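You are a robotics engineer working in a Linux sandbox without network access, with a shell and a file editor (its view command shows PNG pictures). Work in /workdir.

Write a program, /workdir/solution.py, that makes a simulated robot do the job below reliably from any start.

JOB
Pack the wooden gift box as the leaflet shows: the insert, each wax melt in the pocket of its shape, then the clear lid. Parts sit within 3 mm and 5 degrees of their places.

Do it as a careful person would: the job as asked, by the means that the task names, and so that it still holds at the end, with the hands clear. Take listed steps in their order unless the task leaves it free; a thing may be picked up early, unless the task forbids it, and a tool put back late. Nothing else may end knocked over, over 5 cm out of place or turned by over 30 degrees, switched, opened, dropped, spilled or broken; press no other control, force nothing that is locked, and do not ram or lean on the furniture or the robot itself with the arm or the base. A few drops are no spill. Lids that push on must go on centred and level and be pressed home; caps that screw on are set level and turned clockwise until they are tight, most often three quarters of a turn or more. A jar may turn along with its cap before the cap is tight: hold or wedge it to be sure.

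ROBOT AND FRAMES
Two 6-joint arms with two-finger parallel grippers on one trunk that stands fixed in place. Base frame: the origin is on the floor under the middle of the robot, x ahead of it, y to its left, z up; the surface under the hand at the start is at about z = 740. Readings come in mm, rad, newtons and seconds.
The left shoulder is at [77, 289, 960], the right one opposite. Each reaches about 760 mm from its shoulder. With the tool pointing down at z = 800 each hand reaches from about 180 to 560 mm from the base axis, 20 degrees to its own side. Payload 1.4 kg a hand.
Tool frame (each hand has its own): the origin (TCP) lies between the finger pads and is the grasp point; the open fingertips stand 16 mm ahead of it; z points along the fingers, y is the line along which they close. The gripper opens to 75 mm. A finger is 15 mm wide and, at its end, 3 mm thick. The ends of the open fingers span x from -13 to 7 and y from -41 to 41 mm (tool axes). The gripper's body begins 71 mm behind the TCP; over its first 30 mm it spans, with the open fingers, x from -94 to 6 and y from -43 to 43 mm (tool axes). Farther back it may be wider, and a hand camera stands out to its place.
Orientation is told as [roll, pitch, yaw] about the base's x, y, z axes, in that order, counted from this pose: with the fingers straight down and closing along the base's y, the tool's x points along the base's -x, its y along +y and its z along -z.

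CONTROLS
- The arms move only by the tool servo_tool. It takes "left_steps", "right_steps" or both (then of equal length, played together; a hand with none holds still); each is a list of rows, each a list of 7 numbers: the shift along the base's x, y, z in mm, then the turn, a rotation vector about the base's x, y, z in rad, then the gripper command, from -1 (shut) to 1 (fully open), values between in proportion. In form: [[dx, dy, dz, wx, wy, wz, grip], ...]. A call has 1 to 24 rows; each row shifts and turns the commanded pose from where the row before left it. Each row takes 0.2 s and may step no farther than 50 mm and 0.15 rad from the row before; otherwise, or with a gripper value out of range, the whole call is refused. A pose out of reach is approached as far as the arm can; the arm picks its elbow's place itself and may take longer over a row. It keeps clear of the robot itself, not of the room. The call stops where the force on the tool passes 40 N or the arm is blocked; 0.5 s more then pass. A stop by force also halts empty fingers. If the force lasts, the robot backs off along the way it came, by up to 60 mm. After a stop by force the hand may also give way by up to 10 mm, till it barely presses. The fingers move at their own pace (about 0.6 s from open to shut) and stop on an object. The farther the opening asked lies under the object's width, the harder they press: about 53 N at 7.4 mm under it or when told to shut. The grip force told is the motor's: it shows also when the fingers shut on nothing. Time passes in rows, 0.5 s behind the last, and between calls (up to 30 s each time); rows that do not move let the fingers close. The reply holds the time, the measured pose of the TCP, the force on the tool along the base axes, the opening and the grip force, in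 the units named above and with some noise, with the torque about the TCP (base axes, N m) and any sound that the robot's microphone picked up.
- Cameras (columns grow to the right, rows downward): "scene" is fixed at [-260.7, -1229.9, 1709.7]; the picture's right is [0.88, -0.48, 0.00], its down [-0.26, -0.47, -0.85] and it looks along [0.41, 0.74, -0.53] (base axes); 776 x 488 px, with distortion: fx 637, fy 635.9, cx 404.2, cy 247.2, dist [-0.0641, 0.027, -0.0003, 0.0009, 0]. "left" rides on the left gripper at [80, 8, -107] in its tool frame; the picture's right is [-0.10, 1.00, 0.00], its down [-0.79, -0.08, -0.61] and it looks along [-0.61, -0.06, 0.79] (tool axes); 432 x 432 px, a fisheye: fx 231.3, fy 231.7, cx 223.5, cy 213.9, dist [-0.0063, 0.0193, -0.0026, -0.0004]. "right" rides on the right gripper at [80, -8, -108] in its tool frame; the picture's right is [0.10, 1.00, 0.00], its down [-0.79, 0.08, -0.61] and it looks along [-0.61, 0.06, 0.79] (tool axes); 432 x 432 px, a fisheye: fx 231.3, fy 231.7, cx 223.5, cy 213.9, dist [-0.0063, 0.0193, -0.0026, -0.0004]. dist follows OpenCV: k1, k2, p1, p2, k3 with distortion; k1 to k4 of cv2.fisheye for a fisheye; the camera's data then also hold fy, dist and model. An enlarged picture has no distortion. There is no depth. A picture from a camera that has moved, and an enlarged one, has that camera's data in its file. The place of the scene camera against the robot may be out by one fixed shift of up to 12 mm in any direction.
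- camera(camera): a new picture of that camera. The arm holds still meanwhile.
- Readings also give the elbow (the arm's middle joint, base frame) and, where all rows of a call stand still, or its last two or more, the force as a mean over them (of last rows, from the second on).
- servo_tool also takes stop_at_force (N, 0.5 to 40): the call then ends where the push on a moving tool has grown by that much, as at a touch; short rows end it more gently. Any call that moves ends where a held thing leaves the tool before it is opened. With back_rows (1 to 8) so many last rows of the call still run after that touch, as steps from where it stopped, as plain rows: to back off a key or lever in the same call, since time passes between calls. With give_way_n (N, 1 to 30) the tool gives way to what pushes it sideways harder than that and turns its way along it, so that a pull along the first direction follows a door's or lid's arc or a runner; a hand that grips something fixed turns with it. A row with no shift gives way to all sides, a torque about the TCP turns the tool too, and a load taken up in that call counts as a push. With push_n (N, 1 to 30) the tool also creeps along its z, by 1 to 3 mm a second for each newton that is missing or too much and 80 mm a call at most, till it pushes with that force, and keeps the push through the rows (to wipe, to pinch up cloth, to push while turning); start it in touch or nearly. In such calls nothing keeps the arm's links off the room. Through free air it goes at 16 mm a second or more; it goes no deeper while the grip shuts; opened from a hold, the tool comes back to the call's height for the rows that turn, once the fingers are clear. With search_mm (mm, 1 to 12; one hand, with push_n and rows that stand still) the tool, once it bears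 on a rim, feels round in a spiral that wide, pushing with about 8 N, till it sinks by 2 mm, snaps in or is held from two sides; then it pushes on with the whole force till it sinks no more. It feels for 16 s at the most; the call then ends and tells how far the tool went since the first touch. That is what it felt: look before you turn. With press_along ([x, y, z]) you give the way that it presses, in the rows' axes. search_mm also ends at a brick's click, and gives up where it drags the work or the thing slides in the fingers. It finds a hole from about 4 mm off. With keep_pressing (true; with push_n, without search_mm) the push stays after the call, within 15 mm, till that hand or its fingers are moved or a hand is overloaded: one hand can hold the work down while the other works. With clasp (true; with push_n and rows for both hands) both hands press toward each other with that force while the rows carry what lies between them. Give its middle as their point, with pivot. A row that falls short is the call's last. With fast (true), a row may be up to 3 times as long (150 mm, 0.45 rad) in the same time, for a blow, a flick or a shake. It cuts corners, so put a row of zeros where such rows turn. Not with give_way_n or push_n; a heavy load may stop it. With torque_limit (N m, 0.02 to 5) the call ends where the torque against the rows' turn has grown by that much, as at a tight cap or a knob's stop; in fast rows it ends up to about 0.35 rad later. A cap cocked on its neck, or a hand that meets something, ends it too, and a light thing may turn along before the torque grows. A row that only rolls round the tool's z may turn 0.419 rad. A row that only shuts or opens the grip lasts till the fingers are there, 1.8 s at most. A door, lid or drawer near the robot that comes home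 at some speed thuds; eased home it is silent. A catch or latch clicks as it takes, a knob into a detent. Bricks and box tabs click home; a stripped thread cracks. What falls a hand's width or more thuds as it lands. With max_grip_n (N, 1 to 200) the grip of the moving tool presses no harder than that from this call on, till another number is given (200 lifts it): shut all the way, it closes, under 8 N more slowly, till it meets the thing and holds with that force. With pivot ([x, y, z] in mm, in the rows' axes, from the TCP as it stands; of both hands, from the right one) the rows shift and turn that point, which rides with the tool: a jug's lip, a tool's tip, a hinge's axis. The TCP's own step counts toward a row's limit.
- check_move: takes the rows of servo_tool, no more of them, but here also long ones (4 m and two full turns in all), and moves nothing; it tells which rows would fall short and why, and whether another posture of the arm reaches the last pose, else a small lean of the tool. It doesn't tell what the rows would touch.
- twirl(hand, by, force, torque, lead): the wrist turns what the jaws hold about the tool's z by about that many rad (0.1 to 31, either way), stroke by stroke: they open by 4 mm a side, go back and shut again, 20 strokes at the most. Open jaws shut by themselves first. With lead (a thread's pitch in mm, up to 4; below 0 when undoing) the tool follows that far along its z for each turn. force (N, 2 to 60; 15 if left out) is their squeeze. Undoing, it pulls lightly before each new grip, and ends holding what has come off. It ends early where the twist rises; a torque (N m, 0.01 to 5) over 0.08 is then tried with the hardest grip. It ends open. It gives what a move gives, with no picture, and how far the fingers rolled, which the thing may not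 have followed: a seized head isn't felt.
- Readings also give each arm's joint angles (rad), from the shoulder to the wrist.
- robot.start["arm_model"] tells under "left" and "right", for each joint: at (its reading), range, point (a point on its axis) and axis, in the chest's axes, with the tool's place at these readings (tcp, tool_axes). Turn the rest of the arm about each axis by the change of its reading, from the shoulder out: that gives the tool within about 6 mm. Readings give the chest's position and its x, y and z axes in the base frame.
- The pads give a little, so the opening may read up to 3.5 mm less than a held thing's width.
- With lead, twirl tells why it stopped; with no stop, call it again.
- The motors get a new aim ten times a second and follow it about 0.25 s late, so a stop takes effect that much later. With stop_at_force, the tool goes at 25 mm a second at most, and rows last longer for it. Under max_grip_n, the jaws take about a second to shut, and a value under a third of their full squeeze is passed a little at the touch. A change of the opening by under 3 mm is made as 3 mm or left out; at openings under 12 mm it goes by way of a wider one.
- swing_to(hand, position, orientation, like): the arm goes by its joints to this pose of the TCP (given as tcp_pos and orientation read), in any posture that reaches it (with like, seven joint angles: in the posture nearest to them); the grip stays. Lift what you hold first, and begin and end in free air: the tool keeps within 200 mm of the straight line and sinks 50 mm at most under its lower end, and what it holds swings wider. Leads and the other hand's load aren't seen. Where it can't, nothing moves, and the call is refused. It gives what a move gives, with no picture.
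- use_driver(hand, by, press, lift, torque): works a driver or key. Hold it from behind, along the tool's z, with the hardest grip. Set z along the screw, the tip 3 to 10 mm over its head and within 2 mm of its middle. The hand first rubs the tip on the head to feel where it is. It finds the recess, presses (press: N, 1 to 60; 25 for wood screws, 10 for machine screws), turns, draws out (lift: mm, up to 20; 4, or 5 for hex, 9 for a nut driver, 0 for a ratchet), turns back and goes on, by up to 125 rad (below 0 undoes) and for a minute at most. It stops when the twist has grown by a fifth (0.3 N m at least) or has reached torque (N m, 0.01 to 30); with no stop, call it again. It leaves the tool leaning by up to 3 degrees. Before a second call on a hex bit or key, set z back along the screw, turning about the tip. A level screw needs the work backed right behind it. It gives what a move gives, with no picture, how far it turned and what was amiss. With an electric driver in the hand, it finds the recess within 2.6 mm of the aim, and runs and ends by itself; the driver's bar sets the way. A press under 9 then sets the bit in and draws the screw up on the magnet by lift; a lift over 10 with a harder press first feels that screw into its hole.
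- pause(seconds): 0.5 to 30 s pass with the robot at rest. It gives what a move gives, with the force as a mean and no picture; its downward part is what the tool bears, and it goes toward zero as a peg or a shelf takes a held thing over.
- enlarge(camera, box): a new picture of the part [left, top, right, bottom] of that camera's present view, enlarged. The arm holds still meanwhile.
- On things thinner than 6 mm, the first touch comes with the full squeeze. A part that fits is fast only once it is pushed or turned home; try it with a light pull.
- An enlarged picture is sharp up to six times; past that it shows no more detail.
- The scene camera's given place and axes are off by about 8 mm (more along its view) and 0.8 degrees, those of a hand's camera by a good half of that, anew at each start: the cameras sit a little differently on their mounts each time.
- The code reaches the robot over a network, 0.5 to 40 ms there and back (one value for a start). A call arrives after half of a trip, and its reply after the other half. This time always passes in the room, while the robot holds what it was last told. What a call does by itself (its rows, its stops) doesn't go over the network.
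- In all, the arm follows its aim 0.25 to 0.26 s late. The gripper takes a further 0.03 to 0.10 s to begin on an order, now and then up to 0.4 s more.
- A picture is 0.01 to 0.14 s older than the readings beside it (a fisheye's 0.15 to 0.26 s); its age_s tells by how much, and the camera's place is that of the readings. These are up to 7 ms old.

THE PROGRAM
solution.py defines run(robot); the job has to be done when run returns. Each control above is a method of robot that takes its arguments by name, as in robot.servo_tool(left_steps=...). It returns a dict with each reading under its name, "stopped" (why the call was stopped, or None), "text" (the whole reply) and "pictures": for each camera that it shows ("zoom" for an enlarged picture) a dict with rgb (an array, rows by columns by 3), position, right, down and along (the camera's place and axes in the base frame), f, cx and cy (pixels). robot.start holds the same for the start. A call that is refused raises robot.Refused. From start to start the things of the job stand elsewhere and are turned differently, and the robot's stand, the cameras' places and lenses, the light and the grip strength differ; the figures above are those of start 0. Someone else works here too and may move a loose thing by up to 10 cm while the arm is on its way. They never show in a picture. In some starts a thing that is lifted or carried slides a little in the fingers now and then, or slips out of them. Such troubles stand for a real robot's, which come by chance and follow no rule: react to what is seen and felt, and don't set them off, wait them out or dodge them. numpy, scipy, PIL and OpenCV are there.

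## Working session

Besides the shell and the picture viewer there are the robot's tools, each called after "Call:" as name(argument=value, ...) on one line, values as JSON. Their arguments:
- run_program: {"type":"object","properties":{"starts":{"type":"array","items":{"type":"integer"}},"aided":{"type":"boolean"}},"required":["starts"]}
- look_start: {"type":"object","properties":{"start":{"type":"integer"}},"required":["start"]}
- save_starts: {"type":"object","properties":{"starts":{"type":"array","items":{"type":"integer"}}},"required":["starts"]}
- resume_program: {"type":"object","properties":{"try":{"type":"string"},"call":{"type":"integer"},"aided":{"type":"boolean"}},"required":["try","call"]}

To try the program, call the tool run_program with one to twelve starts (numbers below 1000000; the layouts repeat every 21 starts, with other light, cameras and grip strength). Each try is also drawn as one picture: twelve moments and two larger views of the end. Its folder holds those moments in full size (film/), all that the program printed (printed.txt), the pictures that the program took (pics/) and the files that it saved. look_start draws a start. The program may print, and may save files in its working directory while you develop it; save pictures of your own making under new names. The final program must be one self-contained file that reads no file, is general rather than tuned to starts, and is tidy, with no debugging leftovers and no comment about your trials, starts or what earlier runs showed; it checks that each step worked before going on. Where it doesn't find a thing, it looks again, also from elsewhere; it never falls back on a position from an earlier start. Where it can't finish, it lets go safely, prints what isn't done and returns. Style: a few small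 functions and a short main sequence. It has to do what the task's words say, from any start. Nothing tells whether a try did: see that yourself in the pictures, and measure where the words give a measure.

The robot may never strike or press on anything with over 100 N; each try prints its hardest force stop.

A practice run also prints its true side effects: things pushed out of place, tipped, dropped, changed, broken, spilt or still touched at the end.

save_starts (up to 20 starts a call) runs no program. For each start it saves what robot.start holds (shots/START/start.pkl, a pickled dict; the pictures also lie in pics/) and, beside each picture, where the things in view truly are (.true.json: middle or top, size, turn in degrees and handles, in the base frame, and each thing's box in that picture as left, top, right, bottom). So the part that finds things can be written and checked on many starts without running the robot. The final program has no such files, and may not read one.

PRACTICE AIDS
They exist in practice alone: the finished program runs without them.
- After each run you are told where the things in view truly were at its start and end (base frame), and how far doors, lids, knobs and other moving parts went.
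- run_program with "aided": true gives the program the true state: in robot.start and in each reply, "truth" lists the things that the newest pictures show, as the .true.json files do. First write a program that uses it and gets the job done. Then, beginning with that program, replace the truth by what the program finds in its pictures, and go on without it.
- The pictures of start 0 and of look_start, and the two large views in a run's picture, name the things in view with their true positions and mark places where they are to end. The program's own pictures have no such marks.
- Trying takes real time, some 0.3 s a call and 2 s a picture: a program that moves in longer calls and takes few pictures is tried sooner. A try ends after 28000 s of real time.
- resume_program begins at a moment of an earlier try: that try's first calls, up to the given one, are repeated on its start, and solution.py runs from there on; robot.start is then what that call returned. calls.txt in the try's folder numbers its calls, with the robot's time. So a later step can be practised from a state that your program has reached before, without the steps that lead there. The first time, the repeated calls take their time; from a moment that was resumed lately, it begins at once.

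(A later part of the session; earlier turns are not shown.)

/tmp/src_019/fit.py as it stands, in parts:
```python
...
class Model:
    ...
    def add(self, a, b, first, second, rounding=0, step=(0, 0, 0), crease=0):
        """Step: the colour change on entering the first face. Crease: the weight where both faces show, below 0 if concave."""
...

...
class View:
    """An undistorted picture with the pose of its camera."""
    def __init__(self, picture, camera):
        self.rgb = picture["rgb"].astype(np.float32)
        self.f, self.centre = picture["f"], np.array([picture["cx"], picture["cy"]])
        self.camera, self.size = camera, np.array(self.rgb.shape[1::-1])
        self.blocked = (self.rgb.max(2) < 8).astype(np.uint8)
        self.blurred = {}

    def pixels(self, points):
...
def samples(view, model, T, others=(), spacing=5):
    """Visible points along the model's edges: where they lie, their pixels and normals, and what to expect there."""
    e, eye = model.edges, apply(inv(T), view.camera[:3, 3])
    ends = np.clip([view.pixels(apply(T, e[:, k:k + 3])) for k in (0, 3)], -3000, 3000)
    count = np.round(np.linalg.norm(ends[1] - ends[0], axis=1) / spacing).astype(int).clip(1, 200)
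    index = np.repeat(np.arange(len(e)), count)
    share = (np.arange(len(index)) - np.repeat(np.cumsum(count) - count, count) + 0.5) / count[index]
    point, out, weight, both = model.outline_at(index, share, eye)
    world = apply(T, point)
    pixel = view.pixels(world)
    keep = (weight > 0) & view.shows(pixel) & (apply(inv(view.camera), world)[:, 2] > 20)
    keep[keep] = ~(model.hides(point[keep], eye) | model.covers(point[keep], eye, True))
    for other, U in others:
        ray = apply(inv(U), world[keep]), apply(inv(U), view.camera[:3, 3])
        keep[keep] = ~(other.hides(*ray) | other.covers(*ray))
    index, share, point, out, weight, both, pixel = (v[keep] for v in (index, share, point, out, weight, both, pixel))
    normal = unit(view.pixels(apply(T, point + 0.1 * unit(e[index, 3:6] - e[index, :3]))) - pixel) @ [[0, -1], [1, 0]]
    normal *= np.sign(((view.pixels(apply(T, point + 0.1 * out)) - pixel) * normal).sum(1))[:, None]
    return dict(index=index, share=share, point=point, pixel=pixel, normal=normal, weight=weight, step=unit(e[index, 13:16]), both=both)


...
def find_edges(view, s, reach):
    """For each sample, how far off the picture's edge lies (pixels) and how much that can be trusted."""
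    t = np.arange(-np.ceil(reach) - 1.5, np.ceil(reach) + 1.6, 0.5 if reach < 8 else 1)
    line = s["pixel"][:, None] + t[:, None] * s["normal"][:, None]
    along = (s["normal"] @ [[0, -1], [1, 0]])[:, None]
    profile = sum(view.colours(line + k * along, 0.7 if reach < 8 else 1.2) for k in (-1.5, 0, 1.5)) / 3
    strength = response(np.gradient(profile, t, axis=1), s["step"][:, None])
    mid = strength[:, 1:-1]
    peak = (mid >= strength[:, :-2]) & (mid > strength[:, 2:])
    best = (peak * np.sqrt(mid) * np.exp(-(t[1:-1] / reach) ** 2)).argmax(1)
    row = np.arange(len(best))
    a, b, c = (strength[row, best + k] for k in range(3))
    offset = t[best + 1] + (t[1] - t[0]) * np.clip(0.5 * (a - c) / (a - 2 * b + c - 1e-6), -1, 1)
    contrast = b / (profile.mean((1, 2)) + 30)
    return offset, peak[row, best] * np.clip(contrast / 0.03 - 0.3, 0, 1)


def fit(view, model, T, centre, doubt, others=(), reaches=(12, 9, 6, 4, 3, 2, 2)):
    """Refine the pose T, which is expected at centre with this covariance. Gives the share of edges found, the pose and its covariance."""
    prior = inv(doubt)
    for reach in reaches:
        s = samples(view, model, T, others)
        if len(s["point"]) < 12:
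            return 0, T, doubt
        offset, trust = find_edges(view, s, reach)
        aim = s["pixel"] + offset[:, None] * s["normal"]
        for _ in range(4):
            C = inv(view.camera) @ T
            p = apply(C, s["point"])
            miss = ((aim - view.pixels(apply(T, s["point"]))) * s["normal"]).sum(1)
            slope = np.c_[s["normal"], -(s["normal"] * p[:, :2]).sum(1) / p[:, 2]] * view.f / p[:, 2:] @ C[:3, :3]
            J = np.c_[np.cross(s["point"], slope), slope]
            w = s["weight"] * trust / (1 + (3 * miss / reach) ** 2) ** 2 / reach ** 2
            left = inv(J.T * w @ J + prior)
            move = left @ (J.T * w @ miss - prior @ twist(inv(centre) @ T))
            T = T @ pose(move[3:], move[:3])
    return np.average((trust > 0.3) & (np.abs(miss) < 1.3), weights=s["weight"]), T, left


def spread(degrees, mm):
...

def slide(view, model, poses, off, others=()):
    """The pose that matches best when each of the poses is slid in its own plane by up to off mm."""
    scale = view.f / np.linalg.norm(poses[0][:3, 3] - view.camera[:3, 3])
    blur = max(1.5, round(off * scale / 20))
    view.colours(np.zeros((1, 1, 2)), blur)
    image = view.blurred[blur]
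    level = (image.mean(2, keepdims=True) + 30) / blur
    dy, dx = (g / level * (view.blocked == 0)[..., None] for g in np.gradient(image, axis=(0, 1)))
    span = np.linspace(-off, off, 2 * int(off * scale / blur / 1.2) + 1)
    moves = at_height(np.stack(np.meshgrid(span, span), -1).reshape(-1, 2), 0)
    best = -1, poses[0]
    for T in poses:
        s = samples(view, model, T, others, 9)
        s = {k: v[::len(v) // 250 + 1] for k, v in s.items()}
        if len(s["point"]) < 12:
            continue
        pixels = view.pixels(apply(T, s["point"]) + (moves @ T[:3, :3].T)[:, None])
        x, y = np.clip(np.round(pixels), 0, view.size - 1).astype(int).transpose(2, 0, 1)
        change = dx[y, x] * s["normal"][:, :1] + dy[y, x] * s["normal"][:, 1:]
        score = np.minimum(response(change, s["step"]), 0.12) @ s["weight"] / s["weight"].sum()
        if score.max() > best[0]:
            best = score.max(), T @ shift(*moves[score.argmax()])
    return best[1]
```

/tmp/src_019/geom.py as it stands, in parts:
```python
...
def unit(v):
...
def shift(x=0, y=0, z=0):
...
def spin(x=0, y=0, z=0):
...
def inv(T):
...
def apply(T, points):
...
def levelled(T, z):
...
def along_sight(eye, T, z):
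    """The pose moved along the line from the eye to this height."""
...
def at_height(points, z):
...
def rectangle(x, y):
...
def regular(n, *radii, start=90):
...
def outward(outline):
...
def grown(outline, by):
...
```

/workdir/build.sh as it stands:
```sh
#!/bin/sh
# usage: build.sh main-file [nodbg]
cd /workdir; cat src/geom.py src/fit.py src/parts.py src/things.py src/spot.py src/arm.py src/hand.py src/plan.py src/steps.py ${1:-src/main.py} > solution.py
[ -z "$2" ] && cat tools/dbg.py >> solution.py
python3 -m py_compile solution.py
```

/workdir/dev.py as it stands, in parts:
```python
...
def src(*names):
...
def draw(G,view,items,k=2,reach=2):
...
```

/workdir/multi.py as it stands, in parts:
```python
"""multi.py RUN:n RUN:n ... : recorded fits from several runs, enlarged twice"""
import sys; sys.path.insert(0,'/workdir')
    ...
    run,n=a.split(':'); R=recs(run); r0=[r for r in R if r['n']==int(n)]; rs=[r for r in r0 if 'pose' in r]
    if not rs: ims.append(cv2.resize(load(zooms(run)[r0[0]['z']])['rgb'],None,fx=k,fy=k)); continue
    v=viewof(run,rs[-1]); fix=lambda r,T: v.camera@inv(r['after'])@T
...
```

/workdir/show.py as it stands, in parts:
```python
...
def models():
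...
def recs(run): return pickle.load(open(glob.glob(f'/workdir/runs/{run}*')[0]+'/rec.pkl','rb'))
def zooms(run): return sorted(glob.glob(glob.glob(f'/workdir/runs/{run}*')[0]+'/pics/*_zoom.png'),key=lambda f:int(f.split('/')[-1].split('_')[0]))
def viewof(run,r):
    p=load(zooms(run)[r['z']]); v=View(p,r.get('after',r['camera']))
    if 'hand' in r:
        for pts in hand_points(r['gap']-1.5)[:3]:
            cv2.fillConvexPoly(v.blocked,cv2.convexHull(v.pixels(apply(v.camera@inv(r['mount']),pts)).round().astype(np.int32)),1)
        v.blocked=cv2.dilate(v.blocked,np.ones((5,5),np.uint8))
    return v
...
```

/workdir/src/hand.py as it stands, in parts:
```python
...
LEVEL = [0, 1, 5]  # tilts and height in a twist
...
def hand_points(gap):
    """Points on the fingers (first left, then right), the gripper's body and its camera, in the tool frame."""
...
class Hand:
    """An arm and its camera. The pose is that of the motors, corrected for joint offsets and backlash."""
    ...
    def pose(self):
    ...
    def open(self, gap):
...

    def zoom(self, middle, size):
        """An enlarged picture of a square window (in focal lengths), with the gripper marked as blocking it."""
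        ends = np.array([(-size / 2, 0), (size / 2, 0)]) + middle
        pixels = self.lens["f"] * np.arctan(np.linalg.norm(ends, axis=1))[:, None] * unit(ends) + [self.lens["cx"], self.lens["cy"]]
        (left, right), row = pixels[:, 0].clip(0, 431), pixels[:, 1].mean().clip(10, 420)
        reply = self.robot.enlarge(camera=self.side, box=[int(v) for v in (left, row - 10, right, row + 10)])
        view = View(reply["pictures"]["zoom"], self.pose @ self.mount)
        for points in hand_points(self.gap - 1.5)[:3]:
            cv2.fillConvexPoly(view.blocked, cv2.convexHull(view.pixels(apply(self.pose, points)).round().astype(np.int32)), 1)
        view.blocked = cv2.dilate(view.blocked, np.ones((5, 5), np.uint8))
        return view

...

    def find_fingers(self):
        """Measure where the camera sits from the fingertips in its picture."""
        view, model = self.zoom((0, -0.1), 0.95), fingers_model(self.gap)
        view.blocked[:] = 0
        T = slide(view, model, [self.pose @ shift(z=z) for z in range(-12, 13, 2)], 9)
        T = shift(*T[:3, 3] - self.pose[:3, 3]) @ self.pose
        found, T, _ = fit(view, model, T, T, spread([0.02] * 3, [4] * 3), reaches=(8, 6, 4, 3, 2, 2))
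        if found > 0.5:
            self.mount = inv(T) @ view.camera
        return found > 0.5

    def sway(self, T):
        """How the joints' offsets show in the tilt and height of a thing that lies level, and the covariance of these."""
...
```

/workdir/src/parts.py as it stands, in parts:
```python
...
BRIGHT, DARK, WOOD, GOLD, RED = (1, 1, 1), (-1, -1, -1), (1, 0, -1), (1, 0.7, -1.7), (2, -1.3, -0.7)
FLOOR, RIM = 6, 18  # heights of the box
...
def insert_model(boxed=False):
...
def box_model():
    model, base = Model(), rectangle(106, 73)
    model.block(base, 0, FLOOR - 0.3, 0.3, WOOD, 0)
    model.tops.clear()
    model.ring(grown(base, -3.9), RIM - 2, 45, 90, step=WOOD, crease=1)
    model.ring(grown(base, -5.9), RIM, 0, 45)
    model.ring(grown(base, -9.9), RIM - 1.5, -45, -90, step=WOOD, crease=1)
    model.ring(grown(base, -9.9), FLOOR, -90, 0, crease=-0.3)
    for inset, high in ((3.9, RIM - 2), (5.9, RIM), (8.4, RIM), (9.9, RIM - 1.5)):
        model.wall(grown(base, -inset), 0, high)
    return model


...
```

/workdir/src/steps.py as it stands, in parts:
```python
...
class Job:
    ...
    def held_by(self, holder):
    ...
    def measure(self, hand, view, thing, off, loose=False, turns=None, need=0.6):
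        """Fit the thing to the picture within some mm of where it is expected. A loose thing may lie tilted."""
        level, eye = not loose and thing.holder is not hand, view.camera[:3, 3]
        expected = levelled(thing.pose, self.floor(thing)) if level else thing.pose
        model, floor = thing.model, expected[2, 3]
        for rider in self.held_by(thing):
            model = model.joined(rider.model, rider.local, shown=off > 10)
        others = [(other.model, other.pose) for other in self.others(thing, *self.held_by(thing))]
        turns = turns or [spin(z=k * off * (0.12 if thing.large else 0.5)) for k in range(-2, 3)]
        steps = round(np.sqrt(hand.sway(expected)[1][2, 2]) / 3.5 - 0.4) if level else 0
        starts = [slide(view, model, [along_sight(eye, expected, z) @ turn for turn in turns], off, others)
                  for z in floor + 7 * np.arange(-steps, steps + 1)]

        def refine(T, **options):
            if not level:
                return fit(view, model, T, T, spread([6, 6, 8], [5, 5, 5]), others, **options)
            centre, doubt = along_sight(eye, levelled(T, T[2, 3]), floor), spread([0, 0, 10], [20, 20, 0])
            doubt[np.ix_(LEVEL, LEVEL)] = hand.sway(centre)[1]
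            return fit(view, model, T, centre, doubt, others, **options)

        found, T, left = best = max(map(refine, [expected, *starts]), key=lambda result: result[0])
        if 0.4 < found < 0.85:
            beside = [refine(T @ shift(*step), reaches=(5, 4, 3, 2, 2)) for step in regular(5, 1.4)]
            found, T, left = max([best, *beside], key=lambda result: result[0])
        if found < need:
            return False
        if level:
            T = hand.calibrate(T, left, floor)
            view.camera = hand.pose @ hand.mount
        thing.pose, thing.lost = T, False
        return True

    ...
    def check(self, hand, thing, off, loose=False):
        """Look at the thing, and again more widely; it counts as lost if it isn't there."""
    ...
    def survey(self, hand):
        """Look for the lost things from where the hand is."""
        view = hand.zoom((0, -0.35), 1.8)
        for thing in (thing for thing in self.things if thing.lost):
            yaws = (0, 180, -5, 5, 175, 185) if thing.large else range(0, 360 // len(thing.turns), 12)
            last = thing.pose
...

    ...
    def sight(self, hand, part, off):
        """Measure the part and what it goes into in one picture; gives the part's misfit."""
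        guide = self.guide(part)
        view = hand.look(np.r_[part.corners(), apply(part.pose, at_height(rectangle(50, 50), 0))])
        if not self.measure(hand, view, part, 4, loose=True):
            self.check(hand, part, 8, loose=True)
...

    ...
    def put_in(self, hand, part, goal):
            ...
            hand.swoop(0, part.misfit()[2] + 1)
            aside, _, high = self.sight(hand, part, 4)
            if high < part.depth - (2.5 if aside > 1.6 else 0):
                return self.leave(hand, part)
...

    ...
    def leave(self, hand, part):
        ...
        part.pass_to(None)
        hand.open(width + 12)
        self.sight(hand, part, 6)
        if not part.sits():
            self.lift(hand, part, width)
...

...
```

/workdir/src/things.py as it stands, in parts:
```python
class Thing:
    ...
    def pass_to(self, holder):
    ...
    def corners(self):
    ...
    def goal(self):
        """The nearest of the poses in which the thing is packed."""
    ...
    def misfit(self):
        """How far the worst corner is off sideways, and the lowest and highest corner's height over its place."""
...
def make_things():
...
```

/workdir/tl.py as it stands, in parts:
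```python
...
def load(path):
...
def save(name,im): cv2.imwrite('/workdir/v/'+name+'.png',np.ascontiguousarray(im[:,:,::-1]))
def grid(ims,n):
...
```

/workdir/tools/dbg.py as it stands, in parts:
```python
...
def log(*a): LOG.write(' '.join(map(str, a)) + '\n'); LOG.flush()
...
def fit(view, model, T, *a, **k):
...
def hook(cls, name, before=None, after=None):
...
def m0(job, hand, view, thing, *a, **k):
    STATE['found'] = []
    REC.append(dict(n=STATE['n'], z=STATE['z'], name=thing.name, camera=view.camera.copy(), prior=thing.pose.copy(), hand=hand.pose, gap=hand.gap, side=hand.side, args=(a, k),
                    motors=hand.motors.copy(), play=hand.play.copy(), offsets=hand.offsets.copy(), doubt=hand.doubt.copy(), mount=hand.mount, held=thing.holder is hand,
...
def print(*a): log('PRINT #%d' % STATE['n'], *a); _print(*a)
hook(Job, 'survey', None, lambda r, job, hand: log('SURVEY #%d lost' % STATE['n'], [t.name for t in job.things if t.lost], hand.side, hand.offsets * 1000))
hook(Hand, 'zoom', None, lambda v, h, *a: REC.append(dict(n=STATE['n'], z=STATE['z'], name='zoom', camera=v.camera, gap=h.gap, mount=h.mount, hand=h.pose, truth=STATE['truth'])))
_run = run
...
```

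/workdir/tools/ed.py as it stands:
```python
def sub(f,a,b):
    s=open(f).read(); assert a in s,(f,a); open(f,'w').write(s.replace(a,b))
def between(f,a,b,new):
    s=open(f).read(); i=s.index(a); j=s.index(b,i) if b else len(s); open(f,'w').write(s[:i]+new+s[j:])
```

View /workdir/v/f.png

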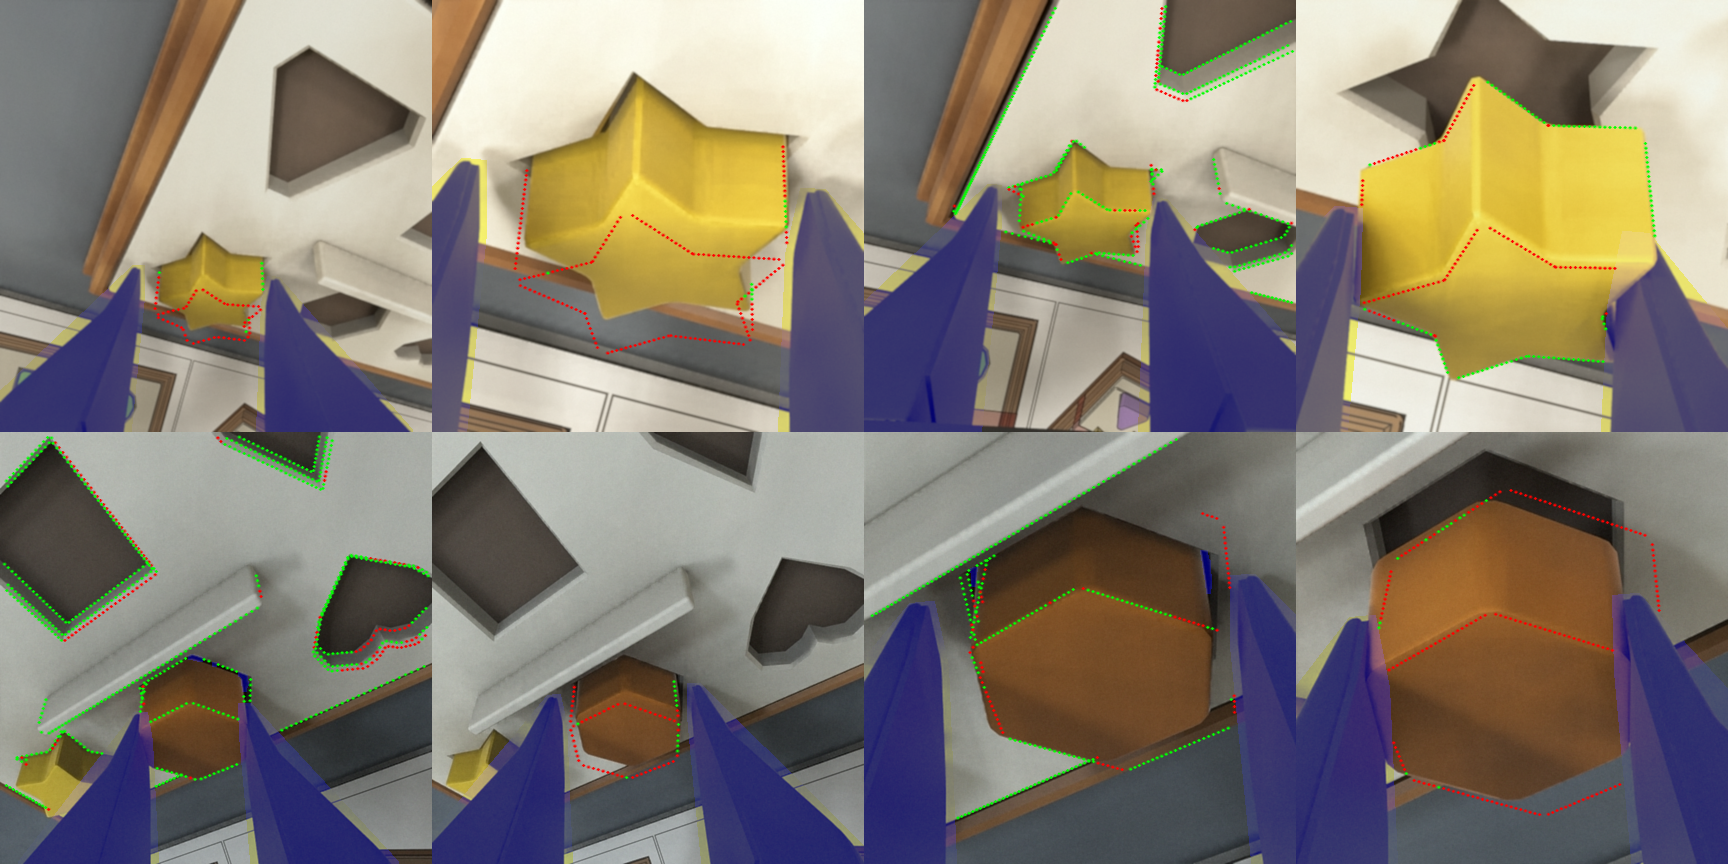

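```bash
cd /workdir && cat > /tmp/c.py <<'E'
import sys; sys.path.insert(0,'/workdir')
from show import *
M=models(); ims=[]
for run,n in (('021_start1',46),('021_start9',57),('021_start0',52)):
    R=recs(run); rs=[r for r in R if r['name']=='box' and r.get('ok') and r['n']>=n]; r=rs[0]; v=viewof(run,r)
    oth=[(M[o],T) for o,T in r['others']]
    im=draw(globals(),v,[(M['box'],r['pose'],oth)],k=8); print(r['n'],v.f)
    for x in (106,-106):
        p=(v.pixels(apply(r['pose'],[(x*.97,-70,8)]))[0]*8).astype(int).clip(220,432*8-220)
        ims.append(im[p[1]-216:p[1]+216,p[0]-216:p[0]+216])
save('f',grid(ims,3))
E
python3 /tmp/c.py
```

```text
46 258.0
70 263.0
59 250.0
```

View /workdir/v/f.png

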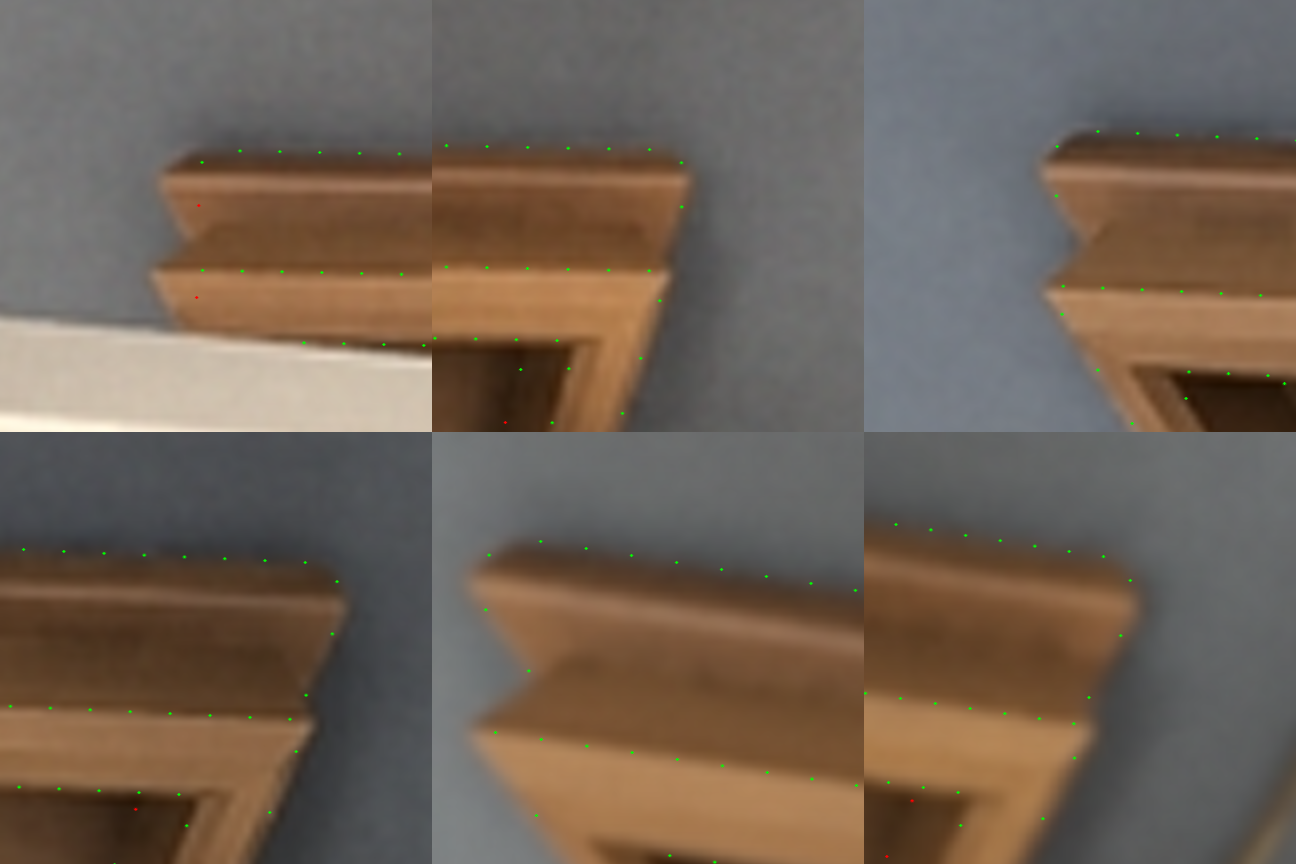

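```bash
cd /workdir && python3 - <<'E'
import pickle
s=pickle.load(open('shots/3/start.pkl','rb')); p=s['pictures']['left']; print({k:v for k,v in p.items() if k!='rgb'}); print(p['rgb'][[0,0,-1,-1,216,0],[0,-1,0,-1,0,216]])
E
cat tl.py | head -30; ls runs/021_start9/pics | head -8; python3 -c "
import json;print(json.load(open('runs/021_start9/pics/001_zoom.json')))"
```

```text
{'position': array([ 242.5,   89.2, 1064.1]), 'right': array([ 0.1133,  0.9934, -0.017 ]), 'down': array([ 0.7862, -0.0792,  0.6129]), 'along': array([ 0.6076, -0.0828, -0.79  ]), 'f': 231.3, 'cx': 223.5, 'cy': 213.9, 'fy': 231.7, 'dist': array([-0.0063,  0.0193, -0.0026, -0.0004]), 'model': 'fisheye', 'age_s': 0.179}
[[  0   0   0]
 [  2   5   2]
 [  0   0   0]
 [  2   0   5]
 [167 171 154]
 [ 72  78  78]]
import numpy as np, cv2, json, glob, ast
def load(path):
    p=json.load(open(path.replace('.png','.json')))
    p={k:(np.array(v) if isinstance(v,list) else v) for k,v in p.items()}
    p['rgb']=cv2.imread(path)[:,:,::-1].copy()
    return p
def Rz(a):
    c,s=np.cos(a),np.sin(a); return np.array([[c,-s,0],[s,c,0],[0,0,1]])
def proj(p,P):
    d=np.asarray(P,float)-p['position']
    x,y,z=d@p['right'],d@p['down'],d@p['along']
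    m=p.get('model'); k=p.get('dist')
    if m=='fisheye':
        r=np.hypot(x,y)+1e-12; t=np.arctan2(r,z); s=t*(1+k[0]*t**2+k[1]*t**4+k[2]*t**6+k[3]*t**8)/r; u,v=x*s,y*s
    else:
        u,v=x/z,y/z
        if m=='radial':
            r2=u*u+v*v; s=1+k[0]*r2+k[1]*r2*r2
            u,v=u*s+2*k[2]*u*v+k[3]*(r2+2*u*u),v*s+k[2]*(r2+2*v*v)+2*k[3]*u*v
    return np.stack([p['f']*u+p['cx'],p.get('fy',p['f'])*v+p['cy']],-1)
def rect(p,c,yaw,w,h,res):
    xs=(np.arange(int(w/res))+.5)*res-w/2; ys=h/2-(np.arange(int(h/res))+.5)*res
    X,Y=np.meshgrid(xs,ys); P=np.stack([X,Y,0*X],-1)@Rz(np.radians(yaw)).T+c
    uv=proj(p,P).astype(np.float32)
    return cv2.remap(p['rgb'],uv[...,0],uv[...,1],cv2.INTER_CUBIC)
def save(name,im): cv2.imwrite('/workdir/v/'+name+'.png',np.ascontiguousarray(im[:,:,::-1]))
def grid(ims,n):
    h=max(i.shape[0] for i in ims); w=max(i.shape[1] for i in ims)
    ims=[np.pad(i,((0,h-i.shape[0]),(0,w-i.shape[1]),(0,0))) for i in ims]
    while len(ims)%n: ims.append(0*ims[0])
000_left.json
000_left.png
000_right.json
000_right.png
000_scene.json
000_scene.png
001_zoom.json
001_zoom.png
{'position': [257.3, 214.1, 1061.3], 'right': [0.1023, 0.9948, -0.0098], 'down': [0.7881, -0.075, 0.6111], 'along': [0.607, -0.0701, -0.7916], 'f': 453.9, 'cx': 217.1, 'cy': 261.2, 'age_s': 0.244}
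```

```bash
cd /workdir && PYTHONPATH=tools python3 - <<'E'
from ed import *
sub('src/fit.py','''        self.blocked = (self.rgb.max(2) < 8).astype(np.uint8)
''','''        self.blocked = cv2.morphologyEx((self.rgb.max(2) < 10).astype(np.uint8), cv2.MORPH_OPEN, np.ones((11, 11), np.uint8))
''')
sub('src/fit.py','''    normal = unit(view.pixels(apply(T, point + 0.1 * unit(''','''    weight = weight * 25 / (9 + np.bincount(index, minlength=1)[index])  # the errors along one edge aren't independent
    normal = unit(view.pixels(apply(T, point + 0.1 * unit(''')
sub('src/fit.py','''    t = np.arange(-np.ceil(reach) - 1.5, np.ceil(reach) + 1.6, 0.5 if reach < 8 else 1)
''','''    blur, stride = (0.7, 0.5) if reach < 8 else (1.2, 1) if reach < 16 else (2.5, 2)
    t = np.arange(-np.ceil(reach) - 3 * stride, np.ceil(reach) + 3.1 * stride, stride)
''')
sub('src/fit.py','0.7 if reach < 8 else 1.2) for k','blur) for k')
sub('src/fit.py','''    contrast = b / (profile''','''    contrast = b * max(1, blur) / (profile''')
sub('src/fit.py','''def fit(view, model, T, centre, doubt, others=(), reaches=(12, 9, 6, 4, 3, 2, 2)):
    """Refine the pose T, which is expected at centre with this covariance. Gives the share of edges found, the pose and its covariance."""
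    prior = inv(doubt)
    for reach in reaches:
''','''def fit(view, model, T, centre, doubt, others, first):
    """Refine the pose T, which is expected at centre with this covariance, seeking edges first pixels wide and then ever closer.

    Gives the share of edges found, the pose and its covariance."""
    prior = inv(doubt)
    for reach in [*np.geomspace(first, 2, int(np.log(first) * 2.6)), 2]:
''')
between('src/fit.py','def slide(','    scale = view.f','''def slide(view, model, poses, off, others=()):
    """The poses, each slid in its own plane by up to off mm to where it matches best; the best of them first."""
''')
sub('src/fit.py','''    best = -1, poses[0]
''','''    ranked = []
''')
between('src/fit.py','        if score.max() > best[0]',None,'''        ranked.append((score.max(), T @ shift(*moves[score.argmax()])))
    return [T for _, T in sorted(ranked, key=lambda entry: -entry[0])]


def locate(view, model, poses, off, others, prior):
    """The best fit at the first pose or near any of them; prior gives the centre and covariance for a fit that begins at a pose."""
    def best(starts, first):
        return max((fit(view, model, T, *prior(T), others, first) for T in starts), key=lambda result: result[0])

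    first = max(8, 2.5 * view.f / np.linalg.norm(poses[0][:3, 3] - view.camera[:3, 3]))
    result = best([poses[0], *slide(view, model, poses, off, others)[:3 if off > 6 else 1]], first)
    if 0.4 < result[0] < 0.85:
        result = max(result, best([result[1] @ shift(*step) for step in regular(5, 1.4)], first / 2), key=lambda result: result[0])
    return result
''')
sub('src/parts.py','''    for inset, high in (''','''    rim, n = grown(base, -3.9), at_height(outward(base), 0)
    model.add(at_height(rim, FLOOR + 1), at_height(rim, RIM - 2), n, np.roll(n, 1, 0), step=WOOD)
    for inset, high in (''')
sub('src/hand.py','''        T = slide(view, model, [self.pose @ shift(z=z) for z in range(-12, 13, 2)], 9)
''','''        T = slide(view, model, [self.pose @ shift(z=z) for z in range(-12, 13, 2)], 9)[0]
''')
sub('src/hand.py','spread([0.02] * 3, [4] * 3), reaches=(8, 6, 4, 3, 2, 2))','spread([0.02] * 3, [4] * 3), (), 8)')
between('src/hand.py','    def zoom(','    def find_fingers(','''    def view(self, picture):
        """The picture as taken from the camera's present pose, with the gripper marked as blocking it."""
        view = View(picture, self.pose @ self.mount)
        for points in hand_points(self.gap - 1.5)[:3]:
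            cv2.fillConvexPoly(view.blocked, cv2.convexHull(view.pixels(apply(self.pose, points)).round().astype(np.int32)), 1)
        view.blocked = cv2.dilate(view.blocked, np.ones((5, 5), np.uint8))
        return view

    def wide(self):
        """The fisheye's picture, undistorted."""
        picture, f = self.robot.camera(camera=self.side)["pictures"][self.side], 230
        lens = np.array([[picture["f"], 0, picture["cx"]], [0, picture["fy"], picture["cy"]], [0, 0, 1]])
        flat = np.array([[f, 0, 1.5 * f], [0, f, 1.3 * f], [0, 0, 1]])
        maps = cv2.fisheye.initUndistortRectifyMap(lens, np.array(picture["dist"], float), np.eye(3), flat, (3 * f, int(1.7 * f)), cv2.CV_32FC1)
        return self.view(dict(rgb=cv2.remap(picture["rgb"], *maps, cv2.INTER_CUBIC), f=f, cx=1.5 * f, cy=1.3 * f))

    def zoom(self, middle, size):
        """An enlarged picture of a square window, given in focal lengths."""
        ends = np.array([(-size / 2, 0), (size / 2, 0)]) + middle
        pixels = self.lens["f"] * np.arctan(np.linalg.norm(ends, axis=1))[:, None] * unit(ends) + [self.lens["cx"], self.lens["cy"]]
        (left, right), row = pixels[:, 0].clip(0, 431), pixels[:, 1].mean().clip(10, 420)
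        reply = self.robot.enlarge(camera=self.side, box=[int(v) for v in (left, row - 10, right, row + 10)])
        return self.view(reply["pictures"]["zoom"])

    def look(self, points, margin=0.06):
        """A picture that covers the points as far as the lens allows."""
        p = apply(inv(self.pose @ self.mount), points)
        p = np.clip(p[:, :2] / np.maximum(p[:, 2:], 20), [-1.4, -1.2], [1.4, 0.4])
        size = np.ptp(p, axis=0).max() + 2 * margin
        return self.wide() if size > 1.55 else self.zoom((p.min(0) + p.max(0)) / 2, max(size, 0.3))

''')
between('src/steps.py','        turns = turns or','        if found < need','''        turns = turns or [spin(z=k * off * (0.12 if thing.large else 0.5)) for k in (0, -1, 1, -2, 2)]
        steps = round(np.sqrt(hand.sway(expected)[1][2, 2]) / 3.5 - 0.4) if level else int(off > 6)
        rises = 7 * np.array(sorted(range(-steps, steps + 1), key=abs))
        poses = [(along_sight(eye, expected, floor + z) if level else shift(z=z) @ expected) @ turn for z in rises for turn in turns]

        def prior(T):
            if not level:
                return T, spread([6, 6, 8], [5, 5, 5])
            centre, doubt = along_sight(eye, levelled(T, T[2, 3]), floor), spread([0, 0, 10], [20, 20, 0])
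            doubt[np.ix_(LEVEL, LEVEL)] = hand.sway(centre)[1]
            return centre, doubt

        found, T, left = locate(view, model, poses, off, others, prior)
''')
sub('src/steps.py','hand.zoom((0, -0.35), 1.8)','hand.wide()')
sub('src/steps.py','''        hand.open(width + 12)
        self.sight(hand, part, 6)
''','''        part.pose = part.goal()
        hand.open(width + 12)
        self.sight(hand, part, 7)
''')
sub('src/steps.py','''        if not self.measure(hand, view, part, 4, loose=True):''','''        if not self.measure(hand, view, part, min(off, 7), loose=True):''')
# harness: keep the pictures themselves in the record
sub('tools/dbg.py',"hook(Hand, 'zoom', None, lambda v, h, *a: REC.append(dict(n=STATE['n'], z=STATE['z'], name='zoom', camera=v.camera, gap=h.gap, mount=h.mount, hand=h.pose, truth=STATE['truth'])))",
"""def v1(v, h, p):
    STATE['pic'] = dict(png=cv2.imencode('.png', p['rgb'])[1].tobytes(), f=p['f'], cx=p['cx'], cy=p['cy'])
    REC.append(dict(n=STATE['n'], pic=STATE['pic'], name='zoom', camera=v.camera, gap=h.gap, mount=h.mount, hand=h.pose, truth=STATE['truth']))
hook(Hand, 'view', None, v1)""")
sub('tools/dbg.py',"z=STATE['z'], name=thing.name,","pic=STATE['pic'], riders=[(o.name, o.local) for o in job.held_by(thing)], name=thing.name,")
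sub('show.py',"    p=load(zooms(run)[r['z']]); v=","    p=picof(run,r); v=")
sub('show.py',"def viewof(","""def picof(run,r):
    if 'pic' not in r: return load(zooms(run)[r['z']])
    return dict(r['pic'],rgb=cv2.imdecode(np.frombuffer(r['pic']['png'],np.uint8),1))
def viewof(""")
sub('show.py',"load(zooms(run)[r0[0]['z']])['rgb']","picof(run,r0[0])['rgb']")
sub('multi.py',"load(zooms(run)[r0[0]['z']])['rgb']","picof(run,r0[0])['rgb']")
E
cat > bench.py <<'E'
"""bench.py RUNS... : replay recorded measurements from perturbed priors"""
import sys,time; sys.path.insert(0,'/workdir')
from show import *
exec(src('spot','plan','steps'))
def stage(run,r):
    job=Job.__new__(Job); job.box,job.insert,job.melts,job.lid=make_things(); job.things=[job.box,job.insert,job.lid,*job.melts]
    by={t.name:t for t in job.things}; thing=by[r['name']]
    hand=Hand.__new__(Hand); hand.side=r['side']; hand.motors,hand.play,hand.offsets,hand.doubt,hand.mount,hand.gap=[np.copy(r[k]) for k in ('motors','play','offsets','doubt','mount','gap')]
    for n,T in r['others']: by[n].pose=T; by[n].lost=False
    thing.pose=r['prior']; thing.lost=False
    if r['held']: thing.pass_to(hand)
    if r['name']=='insert' and not r['held'] and abs(r['pose'][2,3]-746)<2.5 and not r['args'][1].get('loose'):
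        job.insert.model=insert_model(True)
        for t in job.things:
            if t is job.box or (not t.large and not t.lost and abs(t.pose[2,3]-750)<2.5 and t.misfit()[0]<4):
                t.local=inv(job.insert.place) if t is job.box else inv(job.insert.pose)@t.goal(); t.holder=job.insert
    v=viewof(run,r); v.camera=r['camera'].copy()
    return job,hand,v,thing
RES={}
_locate=locate
def locate(*a):
    RES['r']=_locate(*a); return RES['r']
if __name__=='__main__':
    rng=np.random.default_rng(0); stats={}; t0=time.time()
    for run in sys.argv[1:]:
        R=[r for r in recs(run) if r.get('ok') and max(r['found'])>.72]
        for r in [R[i] for i in rng.permutation(len(R))[:45]]:
            a,k=r['args']; loose=k.get('loose',a[1] if len(a)>1 else False) or r['held']
            job,hand,v,thing=stage(run,r); ref=r['camera']@inv(r['after'])@r['pose']; thing.pose=ref
            if not job.measure(hand,v,thing,1,loose): print('ref fail',run,r['n'],r['name'],RES['r'][0]); continue
            f0,ref=RES['r'][:2]; off=rng.choice([4,8,16])
            job,hand,v,thing=stage(run,r)
            d=rng.uniform(-1,1,3)*off*.7*[1,1,.5*loose]; d[2]=np.clip(d[2],-7,7); w=rng.uniform(-1,1,3)*[loose*.5,loose*.5,1]*off*(.2 if thing.large else .8)
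            thing.pose=ref@shift(*d)@spin(*w)
            job.measure(hand,v,thing,off,loose); f,T=RES['r'][:2]
            c=at_height(thing.outline,0); err=np.linalg.norm(apply(T,c)-apply(ref,c),axis=1).max()
            key=(thing.name if thing.large else 'melt','loose' if loose else 'level')
            stats.setdefault(key,[]).append((f0,f,err))
            if err>2.5: print('  miss',run,r['n'],r['name'],'off',off,'f0 %.2f f %.2f err %.1f'%(f0,f,err),'f',int(v.f))
    for key,s in sorted(stats.items()):
        s=np.array(s); print(key,len(s),'f0 pct',np.percentile(s[:,0],[0,10,50]),'err pct',np.percentile(s[:,2],[50,90]),'miss',(s[:,2]>2.5).sum())
    print(time.time()-t0)
E
export OMP_NUM_THREADS=1; (python3 bench.py 020_start3 021_start9 > /tmp/o1 2>&1 &) ; python3 bench.py 021_start0 021_start7; sleep 15; cat /tmp/o1
```

```text
  miss 021_start0 193 star off 16 f0 0.85 f 0.84 err 2.9 f 421
  miss 021_start0 308 heart off 16 f0 0.74 f 0.75 err 2.9 f 414
  miss 021_start0 259 hexagon off 16 f0 0.88 f 0.84 err 2.8 f 398
  miss 021_start0 141 star off 16 f0 0.73 f 0.79 err 5.1 f 431
('box', 'level') 16 f0 pct [0.81 0.84 0.9 ] err pct [0.06 1.03] miss 0
('insert', 'level') 24 f0 pct [0.73 0.8  0.85] err pct [0.03 0.65] miss 0
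('insert', 'loose') 20 f0 pct [0.73 0.75 0.76] err pct [0.06 0.23] miss 0
('lid', 'level') 2 f0 pct [0.83 0.83 0.83] err pct [0.27 0.48] miss 0
('lid', 'loose') 3 f0 pct [0.84 0.84 0.84] err pct [0.16 1.07] miss 0
('melt', 'level') 11 f0 pct [0.69 0.8  0.84] err pct [0.02 0.07] miss 0
('melt', 'loose') 14 f0 pct [0.73 0.74 0.86] err pct [0.47 2.88] miss 4
84.90317034721375
  miss 020_start3 236 heart off 16 f0 0.77 f 0.70 err 7.5 f 393
ref fail 020_start3 7 box 0.5268118214292873
  miss 021_start9 135 box off 8 f0 0.85 f 0.99 err 3.9 f 261
('box', 'level') 10 f0 pct [0.85 0.93 0.96] err pct [0.03 0.46] miss 1
('insert', 'level') 30 f0 pct [0.83 0.84 0.87] err pct [0.01 0.66] miss 0
('insert', 'loose') 16 f0 pct [0.85 0.86 0.89] err pct [0.02 0.04] miss 0
('lid', 'level') 1 f0 pct [0.87 0.87 0.87] err pct [0.02 0.02] miss 0
('lid', 'loose') 3 f0 pct [0.84 0.85 0.85] err pct [0.16 0.26] miss 0
('melt', 'level') 9 f0 pct [0.7  0.83 0.94] err pct [0.02 0.03] miss 0
('melt', 'loose') 20 f0 pct [0.77 0.78 0.93] err pct [0.19 1.62] miss 1
73.92273569107056
```

```bash
cd /workdir && PYTHONPATH=tools python3 - <<'E'
from ed import *
sub('src/steps.py','''                return T, spread([6, 6, 8], [5, 5, 5])
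''','''                return (T, spread([6, 6, 8], [5, 5, 5])) if off > 4 else (expected, spread([1.5] * 3, [1] * 3))
''')
sub('src/steps.py','''        if not self.measure(hand, view, part, min(off, 7), loose=True):
            self.check(hand, part, 8, loose=True)
''','''        if not self.measure(hand, view, part, 4, loose=True, need=0.72):
            self.check(hand, part, 7, loose=True)
''')
sub('src/steps.py','''        self.sight(hand, part, 7)
''','''        self.sight(hand, part, 4)
''')
sub('src/steps.py','''        view = hand.look(np.r_[part.corners(), apply(part.pose, at_height(rectangle(50, 50), 0))])
''','''        view = hand.wide() if part.large else hand.look(apply(part.pose, at_height(rectangle(50, 50), 0)))
''')
E
./build.sh
```

```text
(no output)
```

Call:
run_program(starts=[1,7,9,5], aided=true)

```text
start 1: the program ran to its end; ended at 645 s after 447 calls; force stops 0; side effects: none; picture: runs/022_start1/film.png
truly, at the start (base frame, mm): cream box insert middle [515.0, -271.0, 754.0], turned -2.0 degrees; pink heart wax melt middle [311.0, 11.0, 751.0], turned -24.0 degrees; orange hexagon wax melt middle [343.0, 131.0, 751.0], turned 179.0 degrees; yellow star wax melt middle [388.0, 18.0, 751.0], turned 54.0 degrees; blue drop wax melt middle [372.0, -93.0, 751.0], turned 18.0 degrees; green square wax melt middle [366.0, -290.0, 751.0], turned 154.0 degrees; purple triangle wax melt middle [362.0, -212.0, 751.0], turned 86.0 degrees; clear ribboned lid middle [498.0, 144.0, 767.0], turned -5.0 degrees; wooden gift box middle [518.0, -75.0, 749.0], turned -90.0 degrees; mould funnel middle [373.0, 315.0, 754.0], turned -80.0 degrees; pink mould half middle [478.0, 320.0, 786.0], turned -70.0 degrees;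 yellow mould band middle [343.0, 415.0, 746.0], turned -99.0 degrees
truly, at the end (base frame, mm): cream box insert middle [512.0, -76.0, 760.0], turned -90.0 degrees; pink heart wax melt middle [542.0, -15.0, 761.0], turned -91.0 degrees; orange hexagon wax melt middle [543.0, -77.0, 761.0], turned 149.0 degrees; yellow star wax melt middle [543.0, -137.0, 761.0], turned -18.0 degrees; blue drop wax melt middle [481.0, -14.0, 761.0], turned -90.0 degrees; green square wax melt middle [479.0, -77.0, 761.0], turned 179.0 degrees; purple triangle wax melt middle [477.0, -135.0, 761.0], turned 31.0 degrees; clear ribboned lid middle [512.0, -76.0, 773.0], turned -90.0 degrees; yellow mould band middle [343.0, 415.0, 746.0], turned -99.0 degrees; mould funnel middle [373.0, 315.0, 754.0], turned -80.0 degrees; red mould band middle [343.0, 515.0, 746.0], turned -85.0 degrees; pink mould half middle [478.0, 320.0, 786.0], turned -70.0 degrees; steel mould foot middle [458.0, 465.0, 757.0], turned -90.0 degrees; blue mould band middle [373.0, 615.0, 746.0], turned -78.0 degrees; pink mould half middle [478.0, 605.0, 786.0], turned 75.0 degrees; pin stand middle [463.0, 700.0, 767.0], turned -90.0 degrees
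the star isn't where it was

start 7: the program ran to its end; ended at 793 s after 470 calls; force stops 0; side effects: none; picture: runs/022_start7/film.png
truly, at the start (base frame, mm): cream box insert middle [598.0, -239.0, 754.0], turned 11.0 degrees; pink heart wax melt middle [402.0, 169.0, 751.0], turned -140.0 degrees; orange hexagon wax melt middle [415.0, 63.0, 751.0], turned 148.0 degrees; yellow star wax melt middle [447.0, 262.0, 751.0], turned 173.0 degrees; blue drop wax melt middle [503.0, -121.0, 751.0], turned -109.0 degrees; green square wax melt middle [413.0, -108.0, 751.0], turned -172.0 degrees; purple triangle wax melt middle [475.0, -17.0, 751.0], turned -88.0 degrees; clear ribboned lid middle [609.0, 205.0, 767.0], turned -4.0 degrees; wooden gift box middle [618.0, -25.0, 749.0], turned -90.0 degrees; mould funnel middle [473.0, 365.0, 754.0], turned -80.0 degrees; pink mould half middle [578.0, 370.0, 786.0], turned -70.0 degrees
truly, at the end (base frame, mm): cream box insert middle [611.0, -22.0, 760.0], turned -90.0 degrees; pink heart wax melt middle [642.0, 41.0, 761.0], turned -89.0 degrees; orange hexagon wax melt middle [644.0, -21.0, 761.0], turned 150.0 degrees; yellow star wax melt middle [641.0, -85.0, 761.0], turned 126.0 degrees; blue drop wax melt middle [583.0, 41.0, 761.0], turned -91.0 degrees; green square wax melt middle [579.0, -22.0, 761.0], turned 180.0 degrees; purple triangle wax melt middle [582.0, -83.0, 761.0], turned -89.0 degrees; clear ribboned lid middle [613.0, -21.0, 773.0], turned -90.0 degrees; yellow mould band middle [443.0, 465.0, 746.0], turned -99.0 degrees; mould funnel middle [473.0, 365.0, 754.0], turned -80.0 degrees; red mould band middle [443.0, 565.0, 746.0], turned -85.0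 degrees; pink mould half middle [578.0, 370.0, 786.0], turned -70.0 degrees; steel mould foot middle [558.0, 515.0, 757.0], turned -90.0 degrees; blue mould band middle [473.0, 665.0, 746.0], turned -78.0 degrees; pink mould half middle [578.0, 655.0, 786.0], turned 75.0 degrees

start 9: the program ran to its end; ended at 987 s after 622 calls; force stops 0; side effects: none; picture: runs/022_start9/film.png
truly, at the start (base frame, mm): cream box insert middle [364.0, -195.0, 754.0], turned -2.0 degrees; pink heart wax melt middle [291.0, -87.0, 751.0], turned 72.0 degrees; orange hexagon wax melt middle [246.0, 166.0, 751.0], turned 11.0 degrees; yellow star wax melt middle [330.0, 102.0, 751.0], turned -6.0 degrees; blue drop wax melt middle [302.0, -27.0, 751.0], turned 97.0 degrees; green square wax melt middle [236.0, 29.0, 751.0], turned 180.0 degrees; purple triangle wax melt middle [234.0, 98.0, 751.0], turned 142.0 degrees; clear ribboned lid middle [423.0, 260.0, 767.0], turned 15.0 degrees; wooden gift box middle [468.0, 25.0, 749.0], turned -90.0 degrees; mould funnel middle [323.0, 415.0, 754.0], turned -80.0 degrees; pink mould half middle [428.0, 420.0, 786.0], turned -70.0 degrees; yellow mould band middle [293.0, 515.0, 746.0], turned -99.0 degrees; leaflet middle [680.0, 9.0, 873.0], turned -90.0 degrees; steel mould foot middle [408.0, 565.0, 757.0], turned -90.0 degrees
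truly, at the end (base frame, mm): cream box insert middle [463.0, 20.0, 760.0], turned -90.0 degrees; pink heart wax melt middle [493.0, 82.0, 761.0], turned -91.0 degrees; orange hexagon wax melt middle [495.0, 20.0, 761.0], turned 30.0 degrees; yellow star wax melt middle [496.0, -39.0, 761.0], turned -18.0 degrees; blue drop wax melt middle [302.0, -27.0, 751.0], turned 97.0 degrees; green square wax melt middle [236.0, 29.0, 751.0], turned 180.0 degrees; purple triangle wax melt middle [234.0, 98.0, 751.0], turned 142.0 degrees; clear ribboned lid middle [423.0, 260.0, 767.0], turned 15.0 degrees; mould funnel middle [323.0, 415.0, 754.0], turned -80.0 degrees; pink mould half middle [428.0, 420.0, 786.0], turned -70.0 degrees; yellow mould band middle [293.0, 515.0, 746.0], turned -99.0 degrees; steel mould foot middle [408.0, 565.0, 757.0], turned -90.0 degrees; red mould band middle [293.0, 615.0, 746.0], turned -85.0 degrees; pink mould half middle [428.0, 705.0, 786.0], turned 75.0 degrees; blue mould band middle [323.0, 715.0, 746.0], turned -78.0 degrees; leaflet middle [682.0, 565.0, 873.0], turned -90.0 degrees
the insert didn't sink home
the fingers missed the triangle
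the fingers missed the triangle
the fingers missed the triangle
the fingers missed the triangle
the fingers missed the triangle
the fingers missed the triangle
the fingers missed the triangle
the fingers missed the triangle
the fingers missed the triangle
the fingers missed the triangle
not done: triangle
not done: square
not done: drop
not done: lid

start 5: the program ran to its end; ended at 257 s after 161 calls; force stops 0; side effects: none; picture: runs/022_start5/film.png
truly, at the start (base frame, mm): cream box insert middle [576.0, -174.0, 754.0], turned 1.0 degrees; pink heart wax melt middle [518.0, -65.0, 751.0], turned 177.0 degrees; orange hexagon wax melt middle [469.0, 232.0, 751.0], turned -32.0 degrees; yellow star wax melt middle [486.0, 51.0, 751.0], turned 85.0 degrees; blue drop wax melt middle [524.0, 126.0, 751.0], turned -87.0 degrees; green square wax melt middle [431.0, -170.0, 751.0], turned 78.0 degrees; purple triangle wax melt middle [450.0, -18.0, 751.0], turned 21.0 degrees; clear ribboned lid middle [644.0, 262.0, 767.0], turned 16.0 degrees; mould funnel middle [523.0, 415.0, 754.0], turned -80.0 degrees; pink mould half middle [628.0, 420.0, 786.0], turned -70.0 degrees; yellow mould band middle [493.0, 515.0, 746.0], turned -99.0 degrees; wooden gift box middle [668.0, 25.0, 749.0], turned -90.0 degrees
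truly, at the end (base frame, mm): cream box insert middle [668.0, 30.0, 760.0], turned -92.0 degrees; pink heart wax melt middle [518.0, -65.0, 751.0], turned 177.0 degrees; orange hexagon wax melt middle [469.0, 232.0, 751.0], turned -32.0 degrees; yellow star wax melt middle [486.0, 51.0, 751.0], turned 85.0 degrees; blue drop wax melt middle [524.0, 126.0, 751.0], turned -87.0 degrees; green square wax melt middle [431.0, -170.0, 751.0], turned 78.0 degrees; purple triangle wax melt middle [450.0, -18.0, 751.0], turned 21.0 degrees; clear ribboned lid middle [644.0, 262.0, 767.0], turned 16.0 degrees; mould funnel middle [523.0, 415.0, 754.0], turned -80.0 degrees; yellow mould band middle [493.0, 515.0, 746.0], turned -99.0 degrees; red mould band middle [493.0, 615.0, 746.0], turned -85.0 degrees; pink mould half middle [628.0, 420.0, 786.0], turned -70.0 degrees; steel mould foot middle [608.0, 565.0, 757.0], turned -90.0 degrees; blue mould band middle [523.0, 715.0, 746.0], turned -78.0 degrees
the insert didn't sink home
the star or its place is out of reach
the star or its place is out of reach
the star or its place is out of reach
the star or its place is out of reach
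the star or its place is out of reach
the star or its place is out of reach
the star or its place is out of reach
the star or its place is out of reach
the star or its place is out of reach
the star or its place is out of reach
not done: star
not done: hexagon
not done: heart
not done: triangle
not done: square
not done: drop
not done: lid
```

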